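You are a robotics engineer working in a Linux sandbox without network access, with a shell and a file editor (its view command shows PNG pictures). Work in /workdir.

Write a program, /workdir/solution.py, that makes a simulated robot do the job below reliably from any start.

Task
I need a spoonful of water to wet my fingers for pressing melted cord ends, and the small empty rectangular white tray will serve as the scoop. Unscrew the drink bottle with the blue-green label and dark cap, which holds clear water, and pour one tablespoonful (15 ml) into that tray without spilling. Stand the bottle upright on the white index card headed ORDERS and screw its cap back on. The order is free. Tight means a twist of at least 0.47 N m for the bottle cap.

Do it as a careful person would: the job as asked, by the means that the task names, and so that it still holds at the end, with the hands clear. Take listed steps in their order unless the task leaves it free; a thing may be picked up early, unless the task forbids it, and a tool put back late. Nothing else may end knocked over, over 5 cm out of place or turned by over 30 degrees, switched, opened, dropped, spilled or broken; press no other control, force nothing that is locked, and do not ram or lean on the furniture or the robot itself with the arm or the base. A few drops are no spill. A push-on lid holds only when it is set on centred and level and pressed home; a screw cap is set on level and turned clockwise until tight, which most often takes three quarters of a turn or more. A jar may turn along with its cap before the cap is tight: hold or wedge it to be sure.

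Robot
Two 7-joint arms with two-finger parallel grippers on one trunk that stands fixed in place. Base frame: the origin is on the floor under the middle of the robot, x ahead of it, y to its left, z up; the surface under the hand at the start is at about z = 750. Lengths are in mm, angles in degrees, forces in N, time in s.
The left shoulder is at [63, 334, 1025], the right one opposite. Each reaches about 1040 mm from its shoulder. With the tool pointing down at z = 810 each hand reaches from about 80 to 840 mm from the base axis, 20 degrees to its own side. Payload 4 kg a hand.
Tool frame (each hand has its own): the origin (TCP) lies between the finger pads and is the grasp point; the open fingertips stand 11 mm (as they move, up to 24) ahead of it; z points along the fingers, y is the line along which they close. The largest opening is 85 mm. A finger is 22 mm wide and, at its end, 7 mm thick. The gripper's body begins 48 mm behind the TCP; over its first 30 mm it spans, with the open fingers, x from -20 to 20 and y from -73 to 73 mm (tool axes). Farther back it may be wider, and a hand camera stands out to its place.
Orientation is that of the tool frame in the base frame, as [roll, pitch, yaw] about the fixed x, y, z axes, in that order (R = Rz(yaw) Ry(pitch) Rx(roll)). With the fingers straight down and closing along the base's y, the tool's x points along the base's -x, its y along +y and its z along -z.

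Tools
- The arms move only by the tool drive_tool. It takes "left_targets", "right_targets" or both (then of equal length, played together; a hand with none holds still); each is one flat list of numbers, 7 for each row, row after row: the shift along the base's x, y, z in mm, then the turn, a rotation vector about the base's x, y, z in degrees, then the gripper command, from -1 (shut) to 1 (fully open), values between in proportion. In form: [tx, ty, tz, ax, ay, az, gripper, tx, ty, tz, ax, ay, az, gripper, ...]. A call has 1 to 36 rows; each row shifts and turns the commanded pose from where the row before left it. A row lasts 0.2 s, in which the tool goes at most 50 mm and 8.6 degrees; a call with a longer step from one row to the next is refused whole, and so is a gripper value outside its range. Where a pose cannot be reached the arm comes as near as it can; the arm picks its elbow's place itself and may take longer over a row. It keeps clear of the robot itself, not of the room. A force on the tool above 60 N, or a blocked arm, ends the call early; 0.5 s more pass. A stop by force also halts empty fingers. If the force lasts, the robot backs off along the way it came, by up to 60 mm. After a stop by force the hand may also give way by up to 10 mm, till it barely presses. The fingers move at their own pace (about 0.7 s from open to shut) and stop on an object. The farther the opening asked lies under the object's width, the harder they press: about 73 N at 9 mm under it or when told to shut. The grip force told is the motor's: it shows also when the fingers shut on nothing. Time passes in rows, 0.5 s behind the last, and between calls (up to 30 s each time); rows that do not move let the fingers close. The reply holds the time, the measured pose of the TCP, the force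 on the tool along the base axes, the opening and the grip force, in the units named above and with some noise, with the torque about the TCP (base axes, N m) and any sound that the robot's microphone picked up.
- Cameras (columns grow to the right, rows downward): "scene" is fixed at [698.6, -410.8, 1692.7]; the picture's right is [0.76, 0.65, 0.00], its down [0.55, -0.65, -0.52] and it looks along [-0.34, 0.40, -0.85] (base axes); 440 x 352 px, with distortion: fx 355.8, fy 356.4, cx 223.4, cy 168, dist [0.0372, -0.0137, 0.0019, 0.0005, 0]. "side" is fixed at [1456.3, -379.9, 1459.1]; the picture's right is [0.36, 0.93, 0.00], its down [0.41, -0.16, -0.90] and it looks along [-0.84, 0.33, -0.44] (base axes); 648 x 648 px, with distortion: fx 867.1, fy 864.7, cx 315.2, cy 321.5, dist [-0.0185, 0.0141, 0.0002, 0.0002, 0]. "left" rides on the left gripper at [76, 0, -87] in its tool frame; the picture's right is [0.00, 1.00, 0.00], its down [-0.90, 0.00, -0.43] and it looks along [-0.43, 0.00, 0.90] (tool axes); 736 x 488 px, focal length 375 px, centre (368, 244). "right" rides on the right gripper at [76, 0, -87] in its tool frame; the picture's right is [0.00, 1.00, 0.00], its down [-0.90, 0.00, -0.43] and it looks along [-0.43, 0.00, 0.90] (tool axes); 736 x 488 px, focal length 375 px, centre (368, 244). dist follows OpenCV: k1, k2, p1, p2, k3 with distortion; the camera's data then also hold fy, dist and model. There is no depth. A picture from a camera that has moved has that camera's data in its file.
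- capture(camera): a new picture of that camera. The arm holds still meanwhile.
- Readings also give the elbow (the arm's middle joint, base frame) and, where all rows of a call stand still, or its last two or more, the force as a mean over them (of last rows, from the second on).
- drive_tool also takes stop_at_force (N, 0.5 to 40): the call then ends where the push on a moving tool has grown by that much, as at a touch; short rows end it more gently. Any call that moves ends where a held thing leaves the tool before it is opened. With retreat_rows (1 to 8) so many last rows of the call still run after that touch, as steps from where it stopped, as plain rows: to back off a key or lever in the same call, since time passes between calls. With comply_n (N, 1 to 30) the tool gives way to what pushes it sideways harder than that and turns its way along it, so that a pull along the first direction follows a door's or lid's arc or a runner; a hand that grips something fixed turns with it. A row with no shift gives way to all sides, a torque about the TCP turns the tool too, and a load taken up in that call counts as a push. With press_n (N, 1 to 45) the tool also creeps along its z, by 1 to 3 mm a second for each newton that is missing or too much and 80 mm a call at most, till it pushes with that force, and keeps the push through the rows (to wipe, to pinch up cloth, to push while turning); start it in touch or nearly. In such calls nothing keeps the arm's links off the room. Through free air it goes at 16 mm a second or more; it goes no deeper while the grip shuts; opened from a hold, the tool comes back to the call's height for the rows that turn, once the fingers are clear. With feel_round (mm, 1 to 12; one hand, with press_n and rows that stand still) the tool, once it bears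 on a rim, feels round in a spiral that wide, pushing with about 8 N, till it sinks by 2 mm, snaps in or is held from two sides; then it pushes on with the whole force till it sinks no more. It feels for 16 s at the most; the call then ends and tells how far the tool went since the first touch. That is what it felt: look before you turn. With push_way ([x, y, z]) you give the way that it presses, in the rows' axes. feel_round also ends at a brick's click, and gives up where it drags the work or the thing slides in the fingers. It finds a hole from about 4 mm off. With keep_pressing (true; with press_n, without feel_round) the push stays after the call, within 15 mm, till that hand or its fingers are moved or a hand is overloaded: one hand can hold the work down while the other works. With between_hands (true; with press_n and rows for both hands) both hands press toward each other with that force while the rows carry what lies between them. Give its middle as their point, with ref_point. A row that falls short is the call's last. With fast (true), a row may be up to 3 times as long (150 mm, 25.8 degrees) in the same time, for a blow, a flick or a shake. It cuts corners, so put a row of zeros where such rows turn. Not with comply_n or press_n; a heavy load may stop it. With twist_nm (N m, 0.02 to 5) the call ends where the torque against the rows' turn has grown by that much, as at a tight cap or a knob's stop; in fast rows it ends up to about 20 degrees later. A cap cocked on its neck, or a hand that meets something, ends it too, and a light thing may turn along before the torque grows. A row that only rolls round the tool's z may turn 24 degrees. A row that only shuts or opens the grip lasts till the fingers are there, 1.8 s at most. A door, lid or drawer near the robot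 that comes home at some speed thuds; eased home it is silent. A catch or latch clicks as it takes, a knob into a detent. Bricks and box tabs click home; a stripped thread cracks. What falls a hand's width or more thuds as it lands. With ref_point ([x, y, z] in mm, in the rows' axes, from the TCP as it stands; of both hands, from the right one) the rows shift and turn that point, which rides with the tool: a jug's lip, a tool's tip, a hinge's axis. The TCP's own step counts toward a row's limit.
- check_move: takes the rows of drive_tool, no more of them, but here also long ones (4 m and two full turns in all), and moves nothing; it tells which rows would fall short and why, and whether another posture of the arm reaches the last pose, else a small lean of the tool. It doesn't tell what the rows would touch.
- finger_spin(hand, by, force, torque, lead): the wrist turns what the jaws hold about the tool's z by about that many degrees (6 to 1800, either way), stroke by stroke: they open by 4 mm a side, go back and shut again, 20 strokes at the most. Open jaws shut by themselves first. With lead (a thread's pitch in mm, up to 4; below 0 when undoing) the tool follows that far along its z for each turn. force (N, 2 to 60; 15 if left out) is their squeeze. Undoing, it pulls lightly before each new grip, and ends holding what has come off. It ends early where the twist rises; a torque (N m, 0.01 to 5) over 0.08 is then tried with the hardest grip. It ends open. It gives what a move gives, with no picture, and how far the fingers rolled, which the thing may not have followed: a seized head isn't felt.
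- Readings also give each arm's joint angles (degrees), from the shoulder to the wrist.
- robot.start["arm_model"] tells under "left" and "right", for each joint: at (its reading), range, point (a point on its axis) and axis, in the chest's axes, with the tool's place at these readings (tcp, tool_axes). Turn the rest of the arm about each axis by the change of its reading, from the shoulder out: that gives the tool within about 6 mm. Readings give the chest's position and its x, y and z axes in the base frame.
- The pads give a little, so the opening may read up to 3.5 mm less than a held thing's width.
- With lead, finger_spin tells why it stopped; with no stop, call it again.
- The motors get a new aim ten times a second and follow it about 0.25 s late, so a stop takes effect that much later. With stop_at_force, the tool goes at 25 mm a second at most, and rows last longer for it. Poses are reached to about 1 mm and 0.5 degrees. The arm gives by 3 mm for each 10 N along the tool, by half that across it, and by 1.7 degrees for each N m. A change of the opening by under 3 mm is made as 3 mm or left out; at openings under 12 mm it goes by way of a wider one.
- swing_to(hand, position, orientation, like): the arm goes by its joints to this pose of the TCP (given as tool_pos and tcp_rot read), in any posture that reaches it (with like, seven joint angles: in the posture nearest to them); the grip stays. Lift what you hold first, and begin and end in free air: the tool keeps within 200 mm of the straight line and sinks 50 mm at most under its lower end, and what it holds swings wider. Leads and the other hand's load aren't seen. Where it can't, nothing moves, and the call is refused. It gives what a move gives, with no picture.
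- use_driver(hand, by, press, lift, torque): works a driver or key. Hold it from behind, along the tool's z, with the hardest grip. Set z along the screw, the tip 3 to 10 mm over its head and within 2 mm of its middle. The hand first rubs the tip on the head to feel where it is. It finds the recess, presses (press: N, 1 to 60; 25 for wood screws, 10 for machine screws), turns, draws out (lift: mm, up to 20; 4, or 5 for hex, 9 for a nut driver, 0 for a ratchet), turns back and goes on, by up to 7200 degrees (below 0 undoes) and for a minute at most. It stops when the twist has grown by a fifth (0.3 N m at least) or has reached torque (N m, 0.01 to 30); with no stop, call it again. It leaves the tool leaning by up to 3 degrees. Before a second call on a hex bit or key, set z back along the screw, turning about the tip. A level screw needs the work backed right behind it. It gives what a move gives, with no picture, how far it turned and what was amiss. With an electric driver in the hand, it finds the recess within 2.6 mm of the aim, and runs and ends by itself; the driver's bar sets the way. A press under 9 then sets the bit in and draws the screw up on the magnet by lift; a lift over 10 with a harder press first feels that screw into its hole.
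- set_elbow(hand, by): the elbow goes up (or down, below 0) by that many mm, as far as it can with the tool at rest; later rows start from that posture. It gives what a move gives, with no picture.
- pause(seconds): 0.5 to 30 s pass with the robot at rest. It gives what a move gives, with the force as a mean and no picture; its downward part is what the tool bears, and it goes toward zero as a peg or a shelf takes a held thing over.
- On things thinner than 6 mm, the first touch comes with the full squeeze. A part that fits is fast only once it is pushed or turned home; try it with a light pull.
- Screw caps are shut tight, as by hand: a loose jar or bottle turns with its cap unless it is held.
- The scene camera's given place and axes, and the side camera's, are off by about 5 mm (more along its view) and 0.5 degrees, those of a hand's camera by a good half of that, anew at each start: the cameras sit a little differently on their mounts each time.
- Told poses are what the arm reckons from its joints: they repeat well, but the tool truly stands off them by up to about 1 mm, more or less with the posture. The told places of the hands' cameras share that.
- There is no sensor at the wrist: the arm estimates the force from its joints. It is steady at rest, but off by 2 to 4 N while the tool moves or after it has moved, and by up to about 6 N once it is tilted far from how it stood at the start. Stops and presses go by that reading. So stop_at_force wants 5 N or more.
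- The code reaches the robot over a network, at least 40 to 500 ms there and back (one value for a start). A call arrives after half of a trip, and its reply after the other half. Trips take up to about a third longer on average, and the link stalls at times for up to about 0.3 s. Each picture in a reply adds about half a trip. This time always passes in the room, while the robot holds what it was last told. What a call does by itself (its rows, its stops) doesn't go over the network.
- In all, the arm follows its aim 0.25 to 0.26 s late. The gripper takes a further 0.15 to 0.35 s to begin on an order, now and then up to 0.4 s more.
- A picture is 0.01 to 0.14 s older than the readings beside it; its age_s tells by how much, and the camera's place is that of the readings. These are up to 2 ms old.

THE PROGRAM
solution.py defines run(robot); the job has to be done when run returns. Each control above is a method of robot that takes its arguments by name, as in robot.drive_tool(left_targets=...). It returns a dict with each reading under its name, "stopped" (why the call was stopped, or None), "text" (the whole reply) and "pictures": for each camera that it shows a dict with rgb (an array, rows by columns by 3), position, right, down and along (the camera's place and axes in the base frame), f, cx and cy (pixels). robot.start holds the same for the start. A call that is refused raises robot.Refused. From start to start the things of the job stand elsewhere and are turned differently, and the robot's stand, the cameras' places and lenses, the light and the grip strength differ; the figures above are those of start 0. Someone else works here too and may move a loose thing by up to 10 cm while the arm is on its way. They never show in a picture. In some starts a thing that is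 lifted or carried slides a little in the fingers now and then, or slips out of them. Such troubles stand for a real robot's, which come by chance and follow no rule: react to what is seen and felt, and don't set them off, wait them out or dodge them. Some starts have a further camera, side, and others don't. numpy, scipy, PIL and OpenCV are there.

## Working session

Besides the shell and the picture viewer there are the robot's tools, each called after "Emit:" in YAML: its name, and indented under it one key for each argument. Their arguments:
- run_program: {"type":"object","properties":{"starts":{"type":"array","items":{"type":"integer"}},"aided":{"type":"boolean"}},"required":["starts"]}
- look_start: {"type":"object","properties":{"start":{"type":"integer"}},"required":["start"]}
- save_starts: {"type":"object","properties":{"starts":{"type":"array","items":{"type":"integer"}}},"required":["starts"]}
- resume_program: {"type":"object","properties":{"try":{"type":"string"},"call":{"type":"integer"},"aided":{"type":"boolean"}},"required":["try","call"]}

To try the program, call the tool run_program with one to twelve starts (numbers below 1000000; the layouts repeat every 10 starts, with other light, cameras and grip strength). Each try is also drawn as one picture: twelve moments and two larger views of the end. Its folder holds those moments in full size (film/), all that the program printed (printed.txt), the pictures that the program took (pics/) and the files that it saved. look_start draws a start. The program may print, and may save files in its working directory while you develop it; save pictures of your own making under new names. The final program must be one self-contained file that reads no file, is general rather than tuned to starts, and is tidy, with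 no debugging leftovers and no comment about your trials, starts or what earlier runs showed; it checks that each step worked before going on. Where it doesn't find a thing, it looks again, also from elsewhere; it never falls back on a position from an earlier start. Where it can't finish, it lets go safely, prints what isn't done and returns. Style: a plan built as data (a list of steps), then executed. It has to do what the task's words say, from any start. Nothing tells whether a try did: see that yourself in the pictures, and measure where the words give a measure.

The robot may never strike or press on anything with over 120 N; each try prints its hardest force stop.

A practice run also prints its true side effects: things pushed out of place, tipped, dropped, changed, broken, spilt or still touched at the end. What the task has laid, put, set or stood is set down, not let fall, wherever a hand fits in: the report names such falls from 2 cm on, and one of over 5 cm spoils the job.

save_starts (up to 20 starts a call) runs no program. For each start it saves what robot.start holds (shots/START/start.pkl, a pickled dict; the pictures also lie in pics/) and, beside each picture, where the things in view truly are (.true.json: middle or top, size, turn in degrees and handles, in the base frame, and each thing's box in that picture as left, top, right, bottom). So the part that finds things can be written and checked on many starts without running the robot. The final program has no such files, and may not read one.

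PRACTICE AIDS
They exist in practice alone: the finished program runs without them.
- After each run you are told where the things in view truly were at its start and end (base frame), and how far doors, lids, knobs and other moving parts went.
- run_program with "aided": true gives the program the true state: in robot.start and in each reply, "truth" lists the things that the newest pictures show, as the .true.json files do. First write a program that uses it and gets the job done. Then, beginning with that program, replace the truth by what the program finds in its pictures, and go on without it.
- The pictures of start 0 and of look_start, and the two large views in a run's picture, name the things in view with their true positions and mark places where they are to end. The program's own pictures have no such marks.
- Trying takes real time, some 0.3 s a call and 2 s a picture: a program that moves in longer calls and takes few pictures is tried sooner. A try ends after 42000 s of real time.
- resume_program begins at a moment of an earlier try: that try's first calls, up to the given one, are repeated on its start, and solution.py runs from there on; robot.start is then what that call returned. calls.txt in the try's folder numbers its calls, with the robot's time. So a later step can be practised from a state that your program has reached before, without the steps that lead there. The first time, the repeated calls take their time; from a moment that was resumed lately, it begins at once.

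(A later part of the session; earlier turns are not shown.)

```bash
cd /workdir; cat src/10_head.py src/20_see.py
```

```text
"""Pour a tablespoonful of water from the teal-labelled bottle into the white tray, screw the cap
back on and stand the bottle on the ORDERS card.

The left hand holds the bottle, pours in short sips and gauges the water level with its camera. The
right hand handles the cap and watches the puddle in the tray. Lengths are in mm and angles in degrees.
"""
import cv2
import numpy as np
from scipy import ndimage, optimize, spatial
from scipy.spatial.transform import Rotation

TABLE = 750.0
UP = np.array([0.0, 0.0, 1.0])
CAMERA_IN_TOOL = np.array([76.0, 0.0, -87.0])

BOTTLE_HEIGHT, BOTTLE_RADIUS, MOUTH_RADIUS = 204.0, 37.0, 17.0
COLLAR_HEIGHT, COLLAR_RADIUS = 191.0, 19.4
LABEL_FOOT, LABEL_RADIUS = 94.0, 35.8
GROOVE_HEIGHTS, ML_PER_MM = np.array([30.5, 50.5]), 4.15
CAP_HEIGHT, CAP_TOP, CAP_RADIUS = 15.0, 207.0, 20.5
TRAY_SIZE, TRAY_HEIGHT, TRAY_CORNER = (120.0, 85.0), 18.0, 12.0
CARD_SIZE = (127.0, 76.0)
CLUTTER_HEIGHT = 95.0


class Failed(Exception):
    """A step could not be done."""


# ---------------------------------------------------------------- geometry

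def heading(azimuth):
    return np.array([np.cos(np.radians(azimuth)), np.sin(np.radians(azimuth)), 0.0])


def azimuth_of(vector):
    return np.degrees(np.arctan2(vector[1], vector[0]))


def turn(rotation_vector):
    return cv2.Rodrigues(np.radians(np.asarray(rotation_vector, float)))[0]


def turn_between(start, end):
    return Rotation.from_matrix(end @ start.T).as_rotvec(degrees=True)


def tool_axes(azimuth, pitch):
    """Fingers pointing along azimuth, pitched down; at pitch 90 the camera lies toward azimuth."""
    z = heading(azimuth) * np.cos(np.radians(pitch)) - UP * np.sin(np.radians(pitch))
    y = heading(azimuth - 90)
    return np.column_stack([np.cross(y, z), y, z])


def at_height(xy, height):
    return np.array([xy[0], xy[1], TABLE + height])


def circle(radius, height, count=48):
    angle = np.linspace(0, 2 * np.pi, count, endpoint=False)
    return np.column_stack([radius * np.cos(angle), radius * np.sin(angle), np.full(count, height)])


def rounded_box(size, corner, height):
    points = []
    for k, (sx, sy) in enumerate(((1, 1), (-1, 1), (-1, -1), (1, -1))):
        middle = np.array([sx * (size[0] / 2 - corner), sy * (size[1] / 2 - corner), height])
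        points += [middle + corner * heading(90 * k + a) for a in np.linspace(0, 90, 5)]
    return np.array(points)


def evenly(ring, spacing):
    closed = np.vstack([ring, ring[:1]])
    along = np.append(0, np.cumsum(np.linalg.norm(np.diff(closed, axis=0), axis=1)))
    return np.column_stack([np.interp(np.arange(0, along[-1], spacing), along, values) for values in closed.T])


def placed(points, place):
    """Points of a thing that stands on the table at place: x, y and perhaps a yaw."""
    yaw = place[2] if len(place) > 2 else 0.0
    return points @ turn(UP * yaw).T + at_height(place, 0)


# ---------------------------------------------------------------- seeing

UNIT_CIRCLE = circle(1, 0, 72)
BOTTLE_BODY = np.vstack([circle(BOTTLE_RADIUS + 2, 0), circle(BOTTLE_RADIUS + 2, 165), circle(CAP_RADIUS + 2, CAP_TOP)])
TRAY_SHAPE = rounded_box(TRAY_SIZE, TRAY_CORNER, TRAY_HEIGHT)
TRAY_BODY = np.vstack([TRAY_SHAPE, rounded_box(np.subtract(TRAY_SIZE, 6), TRAY_CORNER, 0)])
CARD_SHAPE = rounded_box(CARD_SIZE, 0.5, 1.0)
COLLAR_SHAPE = circle(COLLAR_RADIUS, COLLAR_HEIGHT, 72)


class View:
    """A picture of a hand camera, kept as log colours. error is the camera's mounting error:
    a shift and a rotation vector in its own axes."""

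    def __init__(self, picture, error=np.zeros(6)):
        told = np.array([picture["right"], picture["down"], picture["along"]], float)
        self.told = np.array(picture["position"], float), Rotation.from_matrix(told).as_matrix()
        self.focal = picture["f"]
        self.centre = np.array([picture["cx"], picture["cy"]], float) - 0.5
        self.rgb = np.asarray(picture["rgb"], np.float32)
        self.log = np.log(cv2.GaussianBlur(self.rgb, (0, 0), 0.7) + 8)
        self.size = np.array(self.rgb.shape[1::-1])
        self.cover = np.zeros(self.rgb.shape[:2], np.uint8)
        self.correct(error)

    def covered_by(self, points):
        """Mark what lies behind a convex thing as hidden."""
        corners = np.clip(self.project(points), -3000, 3000).astype(np.int32)
        cv2.fillConvexPoly(self.cover, cv2.convexHull(corners), 1)
        return self

    def uncovered(self, pixels):
        return self.sample(pixels, self.cover) == 0

    def correct(self, error):
        self.origin = self.told[0] + error[:3] @ self.told[1]
        self.axes = turn(error[3:]) @ self.told[1]

    def on_plane(self, pixels, z):
        rays = np.concatenate([(pixels - self.centre) / self.focal, np.ones_like(pixels[..., :1])], -1) @ self.axes
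        return self.origin + rays * (z - self.origin[2]) / rays[..., 2:]

    def unhidden(self, pixels):
        """In the picture, uncovered, and clear of the hand's own open fingers."""
        across = abs(pixels[..., 0] - self.centre[0])
        fingers = (pixels[..., 1] > 285) & (across > 105) & (across < 185 + 1.6 * (pixels[..., 1] - 285))
        return self.shows(pixels) & self.uncovered(pixels) & ~fingers

    def project(self, points):
        local = (points - self.origin) @ self.axes.T
        return self.centre + self.focal * local[..., :2] / np.maximum(local[..., 2:], 1.0)

    def shows(self, pixels, margin=2):
        return np.all((pixels >= margin) & (pixels < self.size - margin), axis=-1)

    def sample(self, pixels, image=None):
        image = self.log if image is None else image
        grid = np.asarray(pixels, np.float32).reshape(len(pixels), -1, 2)
        values = cv2.remap(image, grid, None, cv2.INTER_LINEAR, borderMode=cv2.BORDER_REPLICATE)
        return values.reshape(np.shape(pixels)[:-1] + image.shape[2:])

    def outline(self, points, count=96):
        """Evenly spaced pixels round the silhouette of a convex thing, and outward normals."""
        hull = cv2.convexHull(self.project(points).astype(np.float32))[:, 0].astype(float)
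        sides = np.roll(hull, -1, axis=0) - hull
        lengths = np.linalg.norm(sides, axis=1)
        ends = np.cumsum(lengths)
        along = (np.arange(count) + 0.5) / count * ends[-1]
        k = np.searchsorted(ends, along)
        tangents = sides[k] / lengths[k, None]
        pixels = hull[k] + tangents * (along - ends[k] + lengths[k])[:, None]
        return pixels, np.column_stack([tangents[:, 1], -tangents[:, 0]])


def table_grid(low, high, step):
    xs, ys = np.arange(low[0], high[0], step), np.arange(low[1], high[1], step)
    return np.stack(np.meshgrid(xs, ys, [TABLE], indexing="ij"), axis=-1)[:, :, 0]


def grain_matches(first, second):
    """Pixels of two views that show the same spots of the table top."""
    step, half, search = 1.5, 18, 14
    grid = table_grid((220, -450), (720, 600), step)
    maps, seen = [], True
    for view in (first, second):
        pixels = view.project(grid)
        grey = view.sample(pixels).mean(axis=-1)
        maps.append(np.clip(grey - cv2.GaussianBlur(grey, (0, 0), 3), -0.12, 0.12))
        seen = seen & view.unhidden(pixels) & (np.linalg.norm(grid - view.origin, axis=-1) < 660)
    wide = half + search
    seen = ndimage.minimum_filter(seen, 2 * half + 1)
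    here, there = [], []
    for i in range(wide, grid.shape[0] - wide, 24):
        for j in range(wide, grid.shape[1] - wide, 24):
            if not seen[i, j]:
                continue
            fit = cv2.matchTemplate(maps[1][i - wide:i + wide + 1, j - wide:j + wide + 1],
                                    maps[0][i - half:i + half + 1, j - half:j + half + 1], cv2.TM_CCOEFF_NORMED)
            a, b = np.unravel_index(np.argmax(fit), fit.shape)
            rest = fit.copy()
            rest[max(a - 3, 0):a + 4, max(b - 3, 0):b + 4] = -1
            if min(a, b) == 0 or max(a, b) == 2 * search or fit[a, b] < max(0.3, rest.max() + 0.06):
                continue
            fine = [(v[0] - v[2]) / (2 * (v[0] - 2 * v[1] + v[2])) for v in (fit[a - 1:a + 2, b], fit[a, b - 1:b + 2])]
            here.append(grid[i, j])
            there.append(grid[i, j] + step * np.array([a - search + fine[0], b - search + fine[1], 0]))
    return first.project(np.reshape(here, (-1, 3))), second.project(np.reshape(there, (-1, 3)))


def mounting_errors(views):
    """Each hand camera's mounting error, such that all (hand, view) agree on the table's grain.
    The views are left corrected."""
    pairs = [(a, b, *grain_matches(a, b)) for k, (_, a) in enumerate(views) for _, b in views[:k]]
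    spread = np.tile([3, 3, 3, 0.4, 0.4, 0.4], 2)

    def apply(values):
        errors = {"left": values[:6], "right": values[6:]}
        for hand, view in views:
            view.correct(errors[hand])
        return errors

    def misses(values):
        apply(values)
        gaps = [(a.on_plane(p, TABLE) - b.on_plane(q, TABLE))[:, :2].ravel() for a, b, p, q in pairs]
        return np.concatenate(gaps + [0.5 * values / spread])

    values = np.zeros(12)
    for scale in (3.0, 0.7):
        values = optimize.least_squares(misses, values, loss="cauchy", f_scale=scale, x_scale=spread).x
    return apply(values)


def whiteness(log):
    return log[..., 2]


def blueness(log):
    return log[..., 2] - log[..., 0]


def tealness(log):
    return np.minimum(log[..., 1], log[..., 2]) - log[..., 0]


def water_marks(log):
    """Water is bluer than wood behind it, and darker than white things."""
    return np.stack([blueness(log), -0.5 * log[..., 0]], axis=-1)


def steps_across(view, pixels, normals, quality, reach):
    """How much quality falls along the normals, at offsets from the pixels up to reach; and the offsets."""
    offsets = np.arange(-reach - 1.5, reach + 1.6, 0.5)
    profile = quality(view.sample(pixels[:, None] + normals[:, None] * offsets[:, None]))
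    return profile[:, :-6] - profile[:, 6:], offsets[3:-3]


def fit_outline(view, shape, place, quality, reaches, step_needed):
    """Move place till the shape's silhouette lies on edges where quality falls outward.
    Returns the place and the share of the uncovered silhouette that has such an edge."""
    place = np.array(place, float)
    for reach in reaches:
        pixels, normals = view.outline(placed(shape, place))
        steps, offsets = steps_across(view, pixels, normals, quality, reach)
        best = np.argmax(steps * (1 - 0.3 * (offsets / reach) ** 2), axis=1)
        height = steps[np.arange(len(best)), best]
        peak = np.clip(steps - 0.6 * height[:, None], 0, None) * (abs(offsets - offsets[best, None]) <= 2)
        gaps = (peak @ offsets) / (peak.sum(axis=1) + 1e-9)
        usable = (height > step_needed) & view.shows(pixels) & view.uncovered(pixels)
        if usable.sum() < 20:
            return place, 0.0
        extent = (view.project(placed(shape, place)) @ normals.T).max(axis=0)
        slopes = np.column_stack([(view.project(placed(shape, place + 0.2 * e)) @ normals.T).max(axis=0)
                                  - extent for e in np.eye(len(place))]) / 0.2
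        if len(place) > 2:
            swung = placed(shape, place + [0, 0, 0.2])
            slopes[:, 2] = np.sum((view.outline(swung)[0] - pixels) * normals, axis=1) / 0.2
            slopes[:, 2] *= abs(slopes[:, 2]) < 4
        change = np.zeros(len(place))
        for scale in (reach, reach / 2, reach / 4, 0.7):
            weight = usable / np.sqrt(1 + ((gaps - slopes @ change) / scale) ** 2)
            change = np.linalg.lstsq(slopes * weight[:, None], gaps * weight, rcond=1e-3)[0]
        place += change
    return place, np.sum(usable & (abs(gaps - slopes @ change) < 1.5)) / max(view.uncovered(pixels).sum(), 45)


def print_share(view, place):
    """The share of a white thing's face that is covered with dark print."""
    face = table_grid((-46, -28), (47, 29), 1.0) - UP * TABLE
    bright = view.sample(view.project(placed(face, place))).mean(axis=-1)
    return float(np.mean(ndimage.grey_closing(bright, size=7) - bright > 0.16))


def fit_tray(view, guess):
    place, support = fit_outline(view, TRAY_BODY, guess, whiteness, (7, 5, 3, 3), 0.1)
    return place, support * (print_share(view, place) < 0.03)


def fit_card(view, guess):
    place, support = fit_outline(view, CARD_SHAPE, guess, whiteness, (7, 5, 3, 3), 0.1)
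    return place, support * (print_share(view, place) > 0.03)


def polish(cost, guess, steps):
    return optimize.minimize(cost, guess, method="Nelder-Mead",
                             options=dict(initial_simplex=np.vstack([guess, guess + np.diag(steps)]), xatol=0.05))


def fit_ridge(view, ring, place, reach, flank):
    """Move place till a level ring of points lies on a light line, darker at flank mm to either side.
    Returns the place and the share of the ring that has such a line."""
    outward = np.cross(np.roll(ring, -1, axis=0) - np.roll(ring, 1, axis=0), UP)
    outward /= np.linalg.norm(outward, axis=1)[:, None]
    band = ring + np.array([-flank, -0.2 * flank, 0.2 * flank, flank])[:, None, None] * outward

    def contrasts(trial):
        inner, near, far, outer = whiteness(view.sample(view.project(placed(band, trial))))
        return (near + far) / 2 - np.array([inner, outer])

    def cost(trial):
        return -np.tanh(contrasts(trial) / 0.2).mean()

    shifts = np.arange(-reach, reach + 0.1, 1.0)
    steps = np.eye(len(place))
    place = min((place + a * steps[0] + b * steps[1] for a in shifts for b in shifts), key=cost)
    place = polish(cost, place, np.ones(len(place))).x
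    found = contrasts(place)
    return place, float(np.mean((found.max(axis=0) > 0.15) & (found.min(axis=0) > -0.03)))


def find_neck(view, guess, grip_azimuth, grip_width):
    """The place of the open bottle, by the light collar that the grip squeezes oval, or None."""
    oval = COLLAR_SHAPE * [1, grip_width / (2 * BOTTLE_RADIUS - 1), 1] @ turn(UP * grip_azimuth).T
    place, support = fit_ridge(view, oval, guess, 20, 2.8)
    return place if support > 0.6 else None


def check_tray(view, guess):
    """The place of the tray, if it is about where it was, or None."""
    place = fit_outline(view, TRAY_BODY, guess, whiteness, (7, 5, 3, 3), 0.1)[0]
    steps = steps_across(view, *view.outline(placed(TRAY_BODY, place)), whiteness, 3)[0]
    return place if np.mean(steps.max(axis=1) > 0.12) > 0.62 and np.linalg.norm(place - guess) < 7 else None


def fit_arc(view, arc, values, marks, reaches):
    """Adjust values till the points arc(values) lie on an edge across which any of the marks rises downward
    in the picture. Returns the values and the share of the points that have such an edge."""
    values = np.array(values, float)
    for reach in reaches:
        pixels = view.project(arc(values))
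        normals = np.gradient(pixels, axis=0) @ [[0, 1], [-1, 0]]
        normals *= np.sign(normals[:, 1].sum()) / np.linalg.norm(normals, axis=1)[:, None]
        offsets = np.arange(-reach - 1, reach + 1.1, 0.25)
        profile = marks(view.sample(pixels[:, None] + normals[:, None] * offsets[:, None]))
        steps = ndimage.uniform_filter1d(profile[:, 8:] - profile[:, :-8], 3, axis=0).clip(0).sum(axis=-1)
        offsets, height = offsets[4:-4], steps.max(axis=1)
        peak = np.clip(steps - 0.6 * height[:, None], 0, None) * (abs(offsets - offsets[steps.argmax(axis=1), None]) <= 2)
        gaps = (peak @ offsets) / (peak.sum(axis=1) + 1e-9)
        usable = height > 0.05
        slopes = np.column_stack([np.sum((view.project(arc(values + e)) - pixels) * normals, axis=1)
                                  for e in np.eye(len(values))])
        change = np.zeros(len(values))
        for scale in (reach, reach / 2, reach / 4, 0.4, 0.4):
            weight = usable / np.sqrt(1 + ((gaps - slopes @ change) / scale) ** 2)
            change = np.linalg.lstsq(slopes * weight[:, None], gaps * weight, rcond=1e-3)[0]
        values += change
    return values, float(np.mean(usable & (abs(gaps - slopes @ change) < 0.8)))


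def far_side(view, place, span):
    """Directions from a round thing's middle to the part of it that lies away from the camera."""
    away = azimuth_of(at_height(place, 0) - view.origin)
    return np.array([heading(away + angle) for angle in np.arange(-span, span + 1, 2.0)])


def find_label(view):
    """The middle of the lower edge of the label, in a view of the standing bottle's side, or None."""
    patches = ndimage.label(tealness(view.log) > 0.5)[0]
    rows, columns = np.nonzero(patches == 1 + np.argmax(np.bincount(patches.ravel(), minlength=2)[1:]))
    if len(rows) < 300:
        return None
    lowest = np.array([columns[rows >= rows.max() - 2].mean(), rows.max()])
    nearest = view.on_plane(lowest, TABLE + LABEL_FOOT)
    middle = nearest + LABEL_RADIUS * far_side(view, nearest, 0)[0]
    for free, span, reaches in ((2, 60, (10, 4)), (3, 78, (3, 2, 2))):
        rim = middle - LABEL_RADIUS * far_side(view, middle, span)
        shift, support = fit_arc(view, lambda by: rim + by @ np.eye(3)[:free], np.zeros(free),
                                 lambda log: -tealness(log)[..., None], reaches)
        middle = middle + shift @ np.eye(3)[:free]
    return middle if support > 0.6 and abs(middle[2] - TABLE - LABEL_FOOT) < 8 else None


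def water_in_bottle(view, label):
    """The millilitres in the standing bottle, by how far the water's far edge lies under the label, or None."""
    def edge(height, span):
        return label + (height - LABEL_FOOT) * UP + LABEL_RADIUS * far_side(view, label, span)

    heights = np.arange(20, 60, 0.25)
    profile = water_marks(view.sample(view.project(np.array([edge(height, 60) for height in heights]))))
    rises = ndimage.gaussian_filter1d(-profile, 3, axis=0, order=1).clip(0).sum(axis=-1)
    guess = heights[np.argmax(np.percentile(rises, 30, axis=1))]
    (height,), support = fit_arc(view, lambda values: edge(values[0], 40), [guess], water_marks, (3, 2, 2))
    in_groove = np.maximum(0, 1 - abs(height - GROOVE_HEIGHTS) / 4).sum()
    return ML_PER_MM * (height + 0.9 * in_groove) if support > 0.4 else None


def slid_in_fingers(before, now):
    """Whether the held bottle's label has shifted or changed between two views of the holding hand's camera."""
    def pattern(view):
        grey = view.log.mean(axis=-1)
        return np.clip(cv2.GaussianBlur(grey, (0, 0), 1.5) - cv2.GaussianBlur(grey, (0, 0), 5), -0.1, 0.1)

    old, new, reach, shifts, likeness = pattern(before), pattern(now), 35, [], 0.0
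    for top in (200, 330):
        fit = cv2.matchTemplate(new[top - reach:top + 115 + reach, 290:450], old[top:top + 115, 300:440], cv2.TM_CCOEFF_NORMED)
        shifts.append(abs(np.argmax(fit.max(axis=1)) - reach))
        likeness = max(likeness, fit.max())
    return max(shifts) > 7 or likeness < 0.42


def cap_edges(view, top, axes):
    """The changes of colour across the rim of a cap's top and across the near side of its foot.
    The third of the axes points from the top to the foot."""
    rim = UNIT_CIRCLE @ axes.T
    sight = view.origin - top
    distance = np.linalg.norm(sight)
    near = rim[np.argsort(rim @ sight)[-20:]] if np.linalg.norm(sight @ axes[:, :2]) > 0.35 * distance else rim[:0]
    edges = top + np.vstack([rim * (CAP_RADIUS - 0.3), near * CAP_RADIUS + axes[:, 2] * CAP_HEIGHT])
    across = np.vstack([rim, near]) * 1.6 * distance / view.focal
    inner, outer = view.sample(view.project(np.array([edges - across, edges + across])))
    return np.linalg.norm(inner - outer, axis=-1) + 2 * abs(blueness(inner - outer))


def fit_cap(view, guess, level):
    """The place of a cap whose top lies at level, or a little higher, and the share of its edges that show."""
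    def fit(height):
        def edges(place):
            return cap_edges(view, at_height(place, height), tool_axes(0, 90))

        def cost(place):
            return -np.tanh(edges(place) / 1.2).mean()

        best = polish(cost, min((guess + (x, y) for x in range(-4, 5) for y in range(-4, 5)), key=cost), [1, 1])
        return best.fun + 0.005 * (height - level), best.x, float(np.mean(edges(best.x) > 0.7))

    return min(map(fit, (level, level + 3)), key=lambda found: found[0])[1:]


def cap_in_hand(view, pose):
    """The middle of the held cap's foot in tool axes and its lean about the tool's y, or None."""
    def edges(trial):
        return cap_edges(view, pose[0] + pose[1] @ trial[:3], pose[1] @ turn([0, trial[3], 0]))

    def cost(trial):
        return -np.tanh(edges(trial) / 0.6).mean() + 2e-4 * trial[3] ** 2

    trials = [np.array([x, y, z, 0.0]) for x in range(-12, 13) for y in (-1, 0, 1) for z in range(-16, 17)]
    best = min((polish(cost, trial, [1, 0.5, 1, 4]) for trial in sorted(trials, key=cost)[:6]),
               key=lambda result: result.fun).x
    lean = best[3] * (abs(best[3]) > 3)
    return (best[:3] + turn([0, lean, 0])[:, 2] * CAP_HEIGHT, lean) if np.mean(edges(best) > 0.25) > 0.8 else None


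def outline_votes(view, grid, ring, quality, yaws):
    """For each yaw, a map of how well edges in the view follow a level ring at each grid point."""
    step = grid[1, 0, 0] - grid[0, 0, 0]
    pixels = view.project(grid + UP * ring[0, 2])
    slope = np.stack(np.gradient(cv2.GaussianBlur(quality(view.sample(pixels)), (0, 0), 1.0)))
    slope *= view.unhidden(pixels) / (np.linalg.norm(slope, axis=0) + 0.05)
    points = evenly(ring, 1.0)
    inward = np.cross(UP, np.roll(points, -1, axis=0) - points) / len(points)
    half = int(np.linalg.norm(ring[:, :2], axis=1).max() / step) + 2
    votes = []
    for yaw in yaws:
        cells = np.rint(points @ turn(UP * yaw).T / step).astype(int) + half
        kernels = np.zeros((2 * half + 1, 2 * half + 1, 3), np.float32)
        np.add.at(kernels, (cells[:, 0], cells[:, 1]), inward @ turn(UP * yaw).T)
        votes.append(sum(cv2.filter2D(slope[k].astype(np.float32), -1, kernels[..., k].copy(),
                                      borderType=cv2.BORDER_CONSTANT) for k in (0, 1)))
    return np.array(votes)


def best_places(votes, grid, yaws, count):
    score = votes.max(axis=0)
    for _ in range(count):
        i, j = np.unravel_index(np.argmax(score), score.shape)
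        yield np.append(grid[i, j, :2], yaws[np.argmax(votes[:, i, j])])
        score[max(i - 10, 0):i + 11, max(j - 10, 0):j + 11] = -1


WORK_AREA = table_grid((160, -560), (780, 660), 2.0)


def find_flat(view, ring, fit):
    """The place of the tray or the card in a view, or None."""
    yaws = np.arange(0, 180, 5)
    votes = outline_votes(view, WORK_AREA, ring, whiteness, yaws)
    place, support = max((fit(view, guess) for guess in best_places(votes, WORK_AREA, yaws, 3)),
                         key=lambda found: found[1])
    return place if support > 0.68 else None


def find_tray(view):
    return find_flat(view, TRAY_SHAPE, fit_tray)


def find_card(view):
    return find_flat(view, CARD_SHAPE, fit_card)


def wood_colour(view):
    pixels = view.project(WORK_AREA[::4, ::4])
    return np.median(view.sample(pixels)[view.unhidden(pixels)], axis=0)


def blue_caps(view, level, least=0.75):
    """The places of the blue caps in a view whose tops lie at level, the clearest first."""
    wood = wood_colour(view)
    votes = outline_votes(view, WORK_AREA, circle(CAP_RADIUS - 0.3, level - 0.3), blueness, [0])
    fits = [fit_cap(view, guess[:2], level) for guess in best_places(votes, WORK_AREA, [0], 3)]
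    for place, support in sorted(fits, key=lambda fit: -fit[1]):
        top = np.median(view.sample(view.project(placed(circle(13, level), place))), axis=0) - wood
        if support > least and blueness(top) > 0.4 and top[0] < 0.2:
            yield place


def find_cap(view, near, level, within):
    """The place of the cap near where it was last seen, or None."""
    return next((place for place in blue_caps(view, level) if np.linalg.norm(place - near) < within), None)


def check_cap(view, guess, level):
    """The place of the cap, if it is about where it was, or None. It may lie in the hand's shadow."""
    return next((place for place in blue_caps(view, level, 0.45) if np.linalg.norm(place - guess) < 8), None)


def find_bottle(view):
    """The place of the upright bottle with a blue cap over a teal label, or None."""
    band = np.vstack([circle(LABEL_RADIUS, LABEL_FOOT + k) for k in (1, 4)])
    for place in blue_caps(view, CAP_TOP):
        if np.percentile(tealness(view.sample(view.project(placed(band, place))) - wood_colour(view)), 85) > 0.36:
            return place
    return None


def strange_counts(views, grid):
    """For each point, how many views show something else than bare wood there, and how many show wood."""
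    odd, bare = np.zeros(grid.shape[:2]), np.zeros(grid.shape[:2])
    for view in views:
        pixels = view.project(grid)
        change = view.sample(pixels) - wood_colour(view)
        strange = (change.mean(axis=-1) < -0.55) | (abs(blueness(change)) > 0.45) | (tealness(change) > 0.4)
        odd += view.unhidden(pixels) & strange
        bare += view.unhidden(pixels) & ~strange
    return odd, bare


def find_clutter(views, known):
    """The spots where other things stand (no view shows wood there, 45 mm up), and those where long flat
    things such as cords lie (most views show no wood there). The known things, as (shape, place), are left out."""
    for view in views:
        for shape, place in known:
            view.covered_by(placed(shape * [1.2, 1.2, 1.02], place))
    coarse = WORK_AREA[::3, ::3]
    odd, bare = strange_counts(views, coarse + UP * 45)
    standing = ndimage.binary_opening((odd >= 2) & (bare == 0), np.ones((3, 3)))
    odd, bare = strange_counts(views, WORK_AREA + UP * 3)
    patches = ndimage.label(ndimage.maximum_filter((odd >= 2) & (odd > bare), 3))[0]
    lengths = np.array([0] + [max(patches[box].shape) for box in ndimage.find_objects(patches)])
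    flat = lengths[patches[::3, ::3]] > 21
    return coarse[standing][:, :2], coarse[flat & ~standing][:, :2]


class Puddle:
    """Finds the water in the tray by comparing a view with an earlier one from the same place."""

    FLOOR = 2.5

    def __init__(self, tray, before):
        grid = table_grid((-90, -75), (90, 75), 0.5) - UP * (TABLE - self.FLOOR)
        self.points = placed(grid, tray)
        self.floor, self.around = self.outside_rim(grid) < -4, self.outside_rim(grid) > 8
        eye = (before.origin - at_height(tray, 0)) @ turn(UP * tray[2])
        sight_lines = grid + (eye - grid) * (TRAY_HEIGHT - self.FLOOR) / (eye[2] - self.FLOOR)
        seen = (self.outside_rim(grid) < -6) & (self.outside_rim(sight_lines) < -5)
        self.nearest_seen = tuple(ndimage.distance_transform_edt(~seen, return_indices=True)[1])
        self.before = self.flat(before)

    @staticmethod
    def outside_rim(points):
        beyond = abs(points[..., :2]) - np.array(TRAY_SIZE) / 2 + TRAY_CORNER
        return np.linalg.norm(np.maximum(beyond, 0), axis=-1) + np.minimum(beyond.max(axis=-1), 0) - TRAY_CORNER

    def flat(self, view):
        return cv2.GaussianBlur(view.sample(view.project(self.points), view.rgb), (0, 0), 2.5) + 1

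    def wet(self, view):
        now = self.flat(view)
        light = self.before.mean(axis=-1)
        gain = np.median((now / self.before)[self.around & (light > np.median(light[self.around]))])
        ceiling = 252 * min(gain, 1)
        change = np.log(np.minimum(now, ceiling) / np.minimum(self.before * gain, ceiling))
        cyan = change[..., 1:].mean(axis=-1) - change[..., 0]
        wet = np.hypot(np.maximum(cyan, 0) / 0.02, change.mean(axis=-1) / 0.07) > 1
        wet = ndimage.binary_closing(ndimage.binary_opening(wet, np.ones((5, 5))), np.ones((7, 7)))
        return wet[self.nearest_seen] & self.floor

    def share(self, view):
        """The share of the floor that has become wet."""
        return self.wet(view).sum() / self.floor.sum()
```

```bash
cd /workdir; cat src/30_arm.py src/40_hands.py src/45_flow.py
```

```text
# ---------------------------------------------------------------- arms and their paths

GRIP_HEIGHT, GRIP_PITCH, STAND_OFF, SWING_RISE = 80.0, 8.0, 160.0, 240.0
CARRY_HEIGHT, POUR_HEIGHT, HAND_CLEARANCE = 30.0, 27.0, 8.0

# Balls round the hand and wrist, in tool axes: x, y, z, radius.
HAND_BALLS = np.array([[0, 37, 2, 13], [0, -37, 2, 13], [0, 46, -36, 18], [0, -46, -36, 18],
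                       [0, 44, -85, 24], [0, -44, -85, 24], [0, 0, -100, 45], [-42, 0, -118, 24],
                       [78, 0, -92, 26], [62, 28, -165, 24], [62, -28, -165, 24],
                       [0, 0, -165, 48], [0, 0, -235, 46], [0, 0, -310, 58]], float)


class ArmModel:
    """The kinematics of one arm, from the description given at the start."""

    def __init__(self, told, chest):
        self.rest = np.array(told["at"])
        self.axis = np.array(told["axis"]) / np.linalg.norm(told["axis"], axis=1)[:, None]
        self.point = np.array(told["point"]) + chest
        self.low, self.high = np.array(told["range"]).T
        self.tcp = np.array(told["tcp"]) + chest
        self.tool = Rotation.from_matrix(np.array(told["tool_axes"]).T).as_matrix()

    def facing(self, place):
        return azimuth_of(place[:2] - self.point[0, :2])

    def stretch(self, place):
        return np.linalg.norm(place[:2] - self.point[0, :2])

    def forward(self, joints):
        axes, shift, points, directions = np.eye(3), np.zeros(3), [], []
        for axis, point, change in zip(self.axis, self.point, joints - self.rest):
            points.append(axes @ point + shift)
            directions.append(axes @ axis)
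            axes = axes @ turn(axis * change)
            shift = points[-1] - axes @ point
        return axes @ self.tcp + shift, axes @ self.tool, np.array(points), np.array(directions)

    def solve(self, pose, joints, rounds=40):
        """Joint angles near the given ones that reach pose, or None."""
        joints = np.array(joints, float)
        for _ in range(rounds):
            position, axes, points, directions = self.forward(joints)
            miss = np.append((pose[0] - position) / 300, cv2.Rodrigues(pose[1] @ axes.T)[0])
            slopes = np.vstack([np.cross(directions, position - points).T / 300, directions.T])
            inverse = slopes.T @ np.linalg.inv(slopes @ slopes.T + 1e-4 * np.eye(6))
            away = -0.25 * ((2 * joints - self.low - self.high) / (self.high - self.low)) ** 7
            change = inverse @ miss + away - inverse @ (slopes @ away)
            change /= max(1.0, abs(change).max() / 0.4)
            joints = np.clip(joints + np.degrees(change), self.low, self.high)
            if abs(change).max() < 0.01 and np.linalg.norm(miss) < 0.01:
                break
        return joints if np.linalg.norm(miss) < 0.01 else None

    def ease(self, joints):
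        """How much room a posture leaves: degrees to the nearest stop, less for a low elbow or a straight wrist."""
        elbow = self.forward(joints)[2][3]
        return min(np.min(joints - self.low), np.min(self.high - joints),
                   (elbow[2] - TABLE - 200) / 4, 2 * (abs(joints[5]) - 8))

    def posture(self, pose):
        """The easiest elbow-up joint angles for pose, or None."""
        wrist = pose[0] - 310 * pose[1][:, 2] - self.point[1]
        facing = azimuth_of(wrist) * self.axis[0, 2]
        wrists = ((0, 70),) if pose[1][2, 2] < -0.7 else ((80, -50), (0, -50), (-80, -50))
        found = [self.solve(pose, [facing, 40, 0, 100, twist, bend, roll])
                 for twist, bend in wrists for roll in (0, -100, 100)]
        return max((q for q in found if q is not None and q[1] > -60), key=self.ease, default=None)

    def track(self, poses, joints):
        """The least ease along a path, or -1 where it cannot be followed."""
        least = self.ease(joints)
        for pose in poses:
            joints = self.solve(pose, joints, 12)
            if joints is None:
                return -1.0
            least = min(least, self.ease(joints))
        return least


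def hand_balls(pose):
    return np.column_stack([pose[0] + HAND_BALLS[:, :3] @ pose[1].T, HAND_BALLS[:, 3]])


def bottle_balls(foot, axis):
    return np.array([[*(foot + axis * height), radius]
                     for height, radius in ((38, 39), (80, 38), (130, 38), (165, 30), (190, 22))])


def room_between(balls, others):
    gaps = np.linalg.norm(balls[:, None, :3] - others[:, :3], axis=-1) - balls[:, None, 3] - others[:, 3]
    return gaps.min()


def posts(spots, height):
    return np.column_stack([spots[:, :2], np.full(len(spots), height)])


def room_from_clutter(balls, clutter):
    """The least gap from balls to the clutter, given as posts, or to the table, which may be nearer."""
    above, radii = balls[:, 2:3] - TABLE, balls[:, 3:]
    gaps = np.hypot(spatial.distance.cdist(balls[:, :2], clutter[:, :2]), np.maximum(above - clutter[:, 2], 0)) - radii
    return min(np.min(above - radii) + 20, gaps.min(initial=np.inf))


def side_grip(bottle, azimuth, back=0.0, raised=0.0):
    return at_height(bottle, GRIP_HEIGHT + raised) - heading(azimuth) * back, tool_axes(azimuth, GRIP_PITCH)


def from_above(place, height, azimuth):
    return at_height(place, height), tool_axes(azimuth, 90)


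def looking_at(place, level, height, azimuth, slant=10.0):
    """A pose whose camera, at height, sees what is at that level clear of the fingers, slanting along azimuth."""
    axes = tool_axes(azimuth, 80 - slant)
    camera = at_height(place, height) - np.tan(np.radians(slant)) * (height - level) * heading(azimuth)
    return camera - axes @ CAMERA_IN_TOOL, axes


def smooth(count):
    return (1 - np.cos(np.linspace(0, np.pi, count + 1)[1:])) / 2


def blend(start, end, shares):
    spin = turn_between(start[1], end[1])
    return [(start[0] + (end[0] - start[0]) * s, turn(spin * s) @ start[1]) for s in shares]


def plan_grip(arm, bottle, clutter):
    """The azimuth from which the left hand takes the bottle, and its posture high above the stand-off."""
    options = []
    for azimuth in range(-110, -10, 10):
        poses = [side_grip(bottle, azimuth, back) for back in (STAND_OFF, STAND_OFF / 2, 0)]
        low = arm.posture(poses[0])
        joints = None if low is None else arm.solve(side_grip(bottle, azimuth, STAND_OFF, SWING_RISE), low)
        if joints is not None:
            room = min(room_from_clutter(hand_balls(pose), clutter) for pose in poses)
            score = min(arm.track(poses, joints), 22) + 2 * min(room, 25) - 0.1 * abs(azimuth + 75)
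            options.append((score, azimuth, joints))
    if not options:
        raise Failed("the bottle is out of the left hand's reach")
    return max(options, key=lambda option: option[0])[1:]


class Pour:
    """The poses of the hand that carries the bottle from where it stands and tips it over the tray.
    The mouth points along toward; the bottle is turned by spin about its own axis on the way."""

    def __init__(self, grip, foot, tray, toward, spin):
        self.grip, self.foot, self.toward, self.spin = grip, foot, toward, spin
        self.target = at_height(tray, 0) - 10 * heading(toward)
        self.height = POUR_HEIGHT
        balls = hand_balls(self.pose(90))
        self.height += max(0.0, TABLE + HAND_CLEARANCE - np.min(balls[:, 2] - balls[:, 3]))

    def bottle(self, tilt, share=1.0):
        """The bottle's foot and turn at a tilt, with that share of the way to the tray behind it."""
        way, rad = heading(self.toward), np.radians(tilt)
        lean = turn(np.cross(UP, way) * tilt)
        low = CARRY_HEIGHT + (self.height - CARRY_HEIGHT) * share
        foot = self.target - lean @ (BOTTLE_HEIGHT * UP + MOUTH_RADIUS * way)
        middle = (1 - share) * self.foot + share * (foot + GRIP_HEIGHT * lean[:, 2])
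        foot = middle - GRIP_HEIGHT * lean[:, 2]
        foot[2] = TABLE + low + BOTTLE_RADIUS * np.sin(rad) - 150 * min(np.cos(rad), 0)
        return foot, lean @ turn(UP * self.spin * share)

    def pose(self, tilt, share=1.0):
        foot, lean = self.bottle(tilt, share)
        return foot + lean @ (self.grip[0] - self.foot), lean @ self.grip[1]

    def approach(self, tilt, count):
        return [self.pose(tilt * s, min(1.0, s * 1.15)) for s in smooth(count)]

    def balls(self, tilt, share=1.0):
        foot, lean = self.bottle(tilt, share)
        return np.vstack([hand_balls(self.pose(tilt, share)), bottle_balls(foot, lean[:, 2])])


def watch_poses(tray, toward):
    """Poses from which the right hand's camera looks down into the tray from before the bottle's mouth."""
    for swerve in (0, -20, 20):
        for side in (90, -90):
            azimuth = toward + swerve + side
            camera = at_height(tray, 225) + 120 * heading(toward + swerve) + 50 * heading(azimuth)
            axes = tool_axes(azimuth, 90)
            yield camera - axes @ CAMERA_IN_TOOL, axes


def plan_pours(arms, joints, grip, foot, tray, clutter):
    """Ways to pour, the best first, each with the right hand's pose for watching. A hand that lies
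    across the way of pouring is preferred: with one finger over the other, a slip hardly tips the bottle."""
    options = []
    for toward in range(-195, 46, 15):
        watches = [(pose, arms["right"].posture(pose)) for pose in watch_poses(tray, toward)
                   if np.cos(np.radians(azimuth_of(pose[1][:, 0]))) > -0.75]
        watches = [(pose, q) for pose, q in watches if q is not None]
        for aside in (-82, -66, -50, -35, 35, 50, 66, 82):
            spin = (toward + aside - azimuth_of(grip[1][:, 2]) + 180) % 360 - 180
            if abs(spin) > 80 or not watches:
                continue
            pour = Pour(grip, foot, tray, toward, spin)
            swept = np.vstack([pour.balls(92 * s, min(1.0, 1.15 * s)) for s in np.linspace(0, 1, 6)])
            room = room_from_clutter(swept, clutter)
            ease = arms["left"].track(pour.approach(93, 7), joints)
            for k, (watch, q) in enumerate(watches):
                apart = room_between(hand_balls(watch), swept)
                score = (min(ease, 25) + 2 * min(room, 30) + 0.5 * min(apart, 70) + 0.5 * min(arms["right"].ease(q), 30)
                         - 0.08 * abs(spin) + abs(aside) - 0.5 * k)
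                if ease > 3 and apart > 25:
                    options.append((score, pour, watch))
    options.sort(key=lambda option: -option[0])
    return [option[1:] for option in options]


# ---------------------------------------------------------------- driving the robot

HANDS = ("left", "right")
OPEN = 85.0
MOST_ROWS = 36


class Hands:
    """The robot's controls, in terms of poses: (position, axes) of a tool."""

    def __init__(self, robot):
        self.robot = robot
        self.state = robot.start
        chest = np.array(robot.start["chest position"])
        self.arms = {hand: ArmModel(robot.start["arm_model"][hand], chest) for hand in HANDS}
        self.aim = {hand: self.pose(hand) for hand in HANDS}
        self.opening = {hand: OPEN for hand in HANDS}
        self.camera_error = {hand: np.zeros(6) for hand in HANDS}

    def call(self, name, **arguments):
        try:
            reply = getattr(self.robot, name)(**arguments)
        except self.robot.Refused as refusal:
            raise Failed(f"{name} was refused: {refusal}") from refusal
        if "left_tool_pos" in reply:
            self.state = reply
        return reply

    def read(self, hand, name):
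        return np.array(self.state[f"{hand}_{name}"], float)

    def pose(self, hand):
        return self.read(hand, "tool_pos"), Rotation.from_euler("xyz", self.read(hand, "tcp_rot"), True).as_matrix()

    def look(self, hand):
        return View(self.call("capture", camera=hand)["pictures"][hand], self.camera_error[hand])

    def rows(self, hand, poses):
        rows, last = [], self.aim[hand]
        for pose in poses:
            rows += [*(pose[0] - last[0]), *turn_between(last[1], pose[1]), 2 * self.opening[hand] / OPEN - 1]
            last = pose
        return [float(value) for value in rows]

    def follow(self, hand, poses, **options):
        """Go through the poses, one in each row. Returns why the hand stopped early, or None."""
        for first in range(0, len(poses), MOST_ROWS):
            part = poses[first:first + MOST_ROWS]
            stopped = self.call("drive_tool", **{f"{hand}_targets": self.rows(hand, part)}, **options)["stopped"]
            here = self.pose(hand)
            astray = np.linalg.norm(here[0] - part[-1][0]) > 12 or np.linalg.norm(turn_between(here[1], part[-1][1])) > 5
            self.aim[hand] = here if stopped or astray or "press_n" in options else part[-1]
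            if stopped or astray:
                return stopped or "it fell short"
        return None

    def can_follow(self, hand, poses):
        return "short" not in self.call("check_move", **{f"{hand}_targets": self.rows(hand, poses)})["text"]

    def line(self, hand, pose, speed):
        """Rows to pose at a peak speed in mm a row."""
        start = self.aim[hand]
        effort = max(np.linalg.norm(pose[0] - start[0]) / speed,
                     np.linalg.norm(turn_between(start[1], pose[1])) / min(8, speed / 4))
        return blend(start, pose, smooth(int(1.6 * effort) + 1)) + [pose]

    def go(self, hand, pose, speed=45.0, opening=None):
        if opening is not None:
            self.opening[hand] = opening
        stopped = self.follow(hand, self.line(hand, pose, speed))
        if stopped:
            raise Failed(f"the {hand} hand did not get to {np.round(pose[0])}: {stopped}")

    def bear(self, hand, poses, speed):
        """Carry something through the poses, in straight lines. Tells whether nothing stopped the hand."""
        return not any(self.follow(hand, self.line(hand, pose, speed)) for pose in poses)

    def shift(self, hand, by, speed=45.0):
        self.go(hand, (self.aim[hand][0] + by, self.aim[hand][1]), speed)

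    def trim(self, hand, pose):
        """Take out what is left between the hand and pose."""
        for _ in range(3):
            here, aim = self.pose(hand), self.aim[hand]
            miss, twist = pose[0] - here[0], turn_between(here[1], pose[1])
            if np.linalg.norm(miss) < 0.6 and np.linalg.norm(twist) < 0.35:
                return
            self.follow(hand, blend(aim, (aim[0] + 0.8 * miss, turn(0.8 * twist) @ aim[1]), [0.5, 1, 1]))

    def lower(self, hand, by, force=6.0):
        """Sink by at most so much; tells whether something was met."""
        position, axes = self.aim[hand]
        steps = np.linspace(0, by, int(by / 1.5) + 2)[1:]
        return bool(self.follow(hand, [(position - UP * s, axes) for s in steps], stop_at_force=force))

    def grip(self, hand, opening):
        self.opening[hand] = opening
        self.follow(hand, [self.aim[hand]] * 4)

    def swing(self, hand, pose, joints=None):
        joints = self.arms[hand].posture(pose) if joints is None else joints
        if joints is None:
            raise Failed(f"{np.round(pose[0])} is out of the {hand} arm's reach")
        stopped = self.call("swing_to", hand=hand, position=pose[0].tolist(), like=joints.tolist(),
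                            orientation=Rotation.from_matrix(pose[1]).as_euler("xyz", True).tolist())["stopped"]
        self.aim[hand] = self.pose(hand)
        if stopped:
            raise Failed(f"the {hand} arm did not get to {np.round(pose[0])}: {stopped}")
        self.go(hand, pose)

    def travel(self, hand, pose):
        """Go to a pose high over the table: straight where the joints allow it, else by a swing."""
        arm, path = self.arms[hand], self.line(hand, pose, 45.0)
        if arm.track(path[::3] + [pose], self.read(hand, "joint angles")) < 10 or self.follow(hand, path):
            self.swing(hand, pose)

    def spin(self, hand, **arguments):
        reply = self.call("finger_spin", hand=hand, **arguments)
        self.aim[hand] = self.pose(hand)
        return reply["stopped"] or ""


# ---------------------------------------------------------------- dosing

SPOONFUL, SHORT_BY, OVER_BY, BRIM_FULL = 15.0, 1.0, 4.0, 215.0
REST_TILT = 84.5
WET_SHARES = np.linspace(0, 1, 51)
PUDDLE_ML = 11.0 * WET_SHARES + 8.0 * WET_SHARES ** 3


def known_median(values, otherwise):
    known = values[np.isfinite(values)]
    return np.median(known) if len(known) else otherwise


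class Flow:
    """Reckons what the sips have given. A sip's yield grows steeply with its tilt past an onset.
    The water in the bottle tells the onset roughly, each grip shifts it a little, and each
    measurement narrows the belief in it."""

    STEEPNESS, DEGREES_PER_ML = 0.6, 0.035

    def __init__(self, in_bottle):
        offsets = np.arange(-5, 5, 0.02)
        self.onsets = 89.9 - 0.047 * (in_bottle - 189) + offsets
        self.belief_by_gauge = (1 + (offsets / 0.25) ** 2) ** -1.5
        self.belief = self.for_any_grip(self.belief_by_gauge)
        self.totals = np.zeros(len(offsets))
        self.gauged = self.seen = 0.0

    @staticmethod
    def for_any_grip(weights):
        return ndimage.gaussian_filter1d(weights, 10)

    @property
    def poured(self):
        return max(self.totals[np.argmax(self.belief)], self.seen)

    def tilt_for(self, amount, k):
        return self.onsets[k] + self.DEGREES_PER_ML * self.totals[k] + self.STEEPNESS * np.log(amount)

    def next_tilt(self):
        """The tilt of the next sip, or None when it is time to gauge the bottle. Whatever the puddle
        seems to show, the sips stay a little short of what the gauge alone says is missing."""
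        best, expected = np.argmax(self.belief), np.argmax(self.belief_by_gauge)
        missing = SPOONFUL - self.poured
        allowed = self.gauged + 0.9 * (SPOONFUL - self.gauged) - self.totals[expected]
        if min(missing, allowed) < 0.8:
            return None
        amount = min(missing, max(0.6 * missing, 2.5), 1.5 + self.totals[best], 4.0)
        return min(self.tilt_for(amount, best), self.tilt_for(allowed, expected))

    def agreement(self, amount, doubt):
        return (1 + ((self.totals - amount) / (2 * doubt)) ** 2) ** -2.5

    def sipped(self, tilt):
        self.totals += np.minimum(np.exp((tilt - self.tilt_for(1.0, slice(None))) / self.STEEPNESS), 40)

    def saw(self, share):
        """Take in the share of the tray's floor that has got wet since the last gauging."""
        share += np.interp(self.gauged, PUDDLE_ML, WET_SHARES)
        self.seen = max(self.seen, np.interp(share, WET_SHARES, PUDDLE_ML))
        self.belief = self.belief * self.agreement(self.seen, 0.4 + 0.06 * self.seen)

    def gauge(self, amount, steady):
        """Take in how much is missing from the bottle. It tells of the onset only if the grip was steady."""
        if steady:
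            self.belief_by_gauge *= self.for_any_grip(self.agreement(amount, 0.5))
        self.belief = self.for_any_grip(self.belief_by_gauge)
        self.gauged = self.seen = self.totals[:] = max(amount, 0.0)
```

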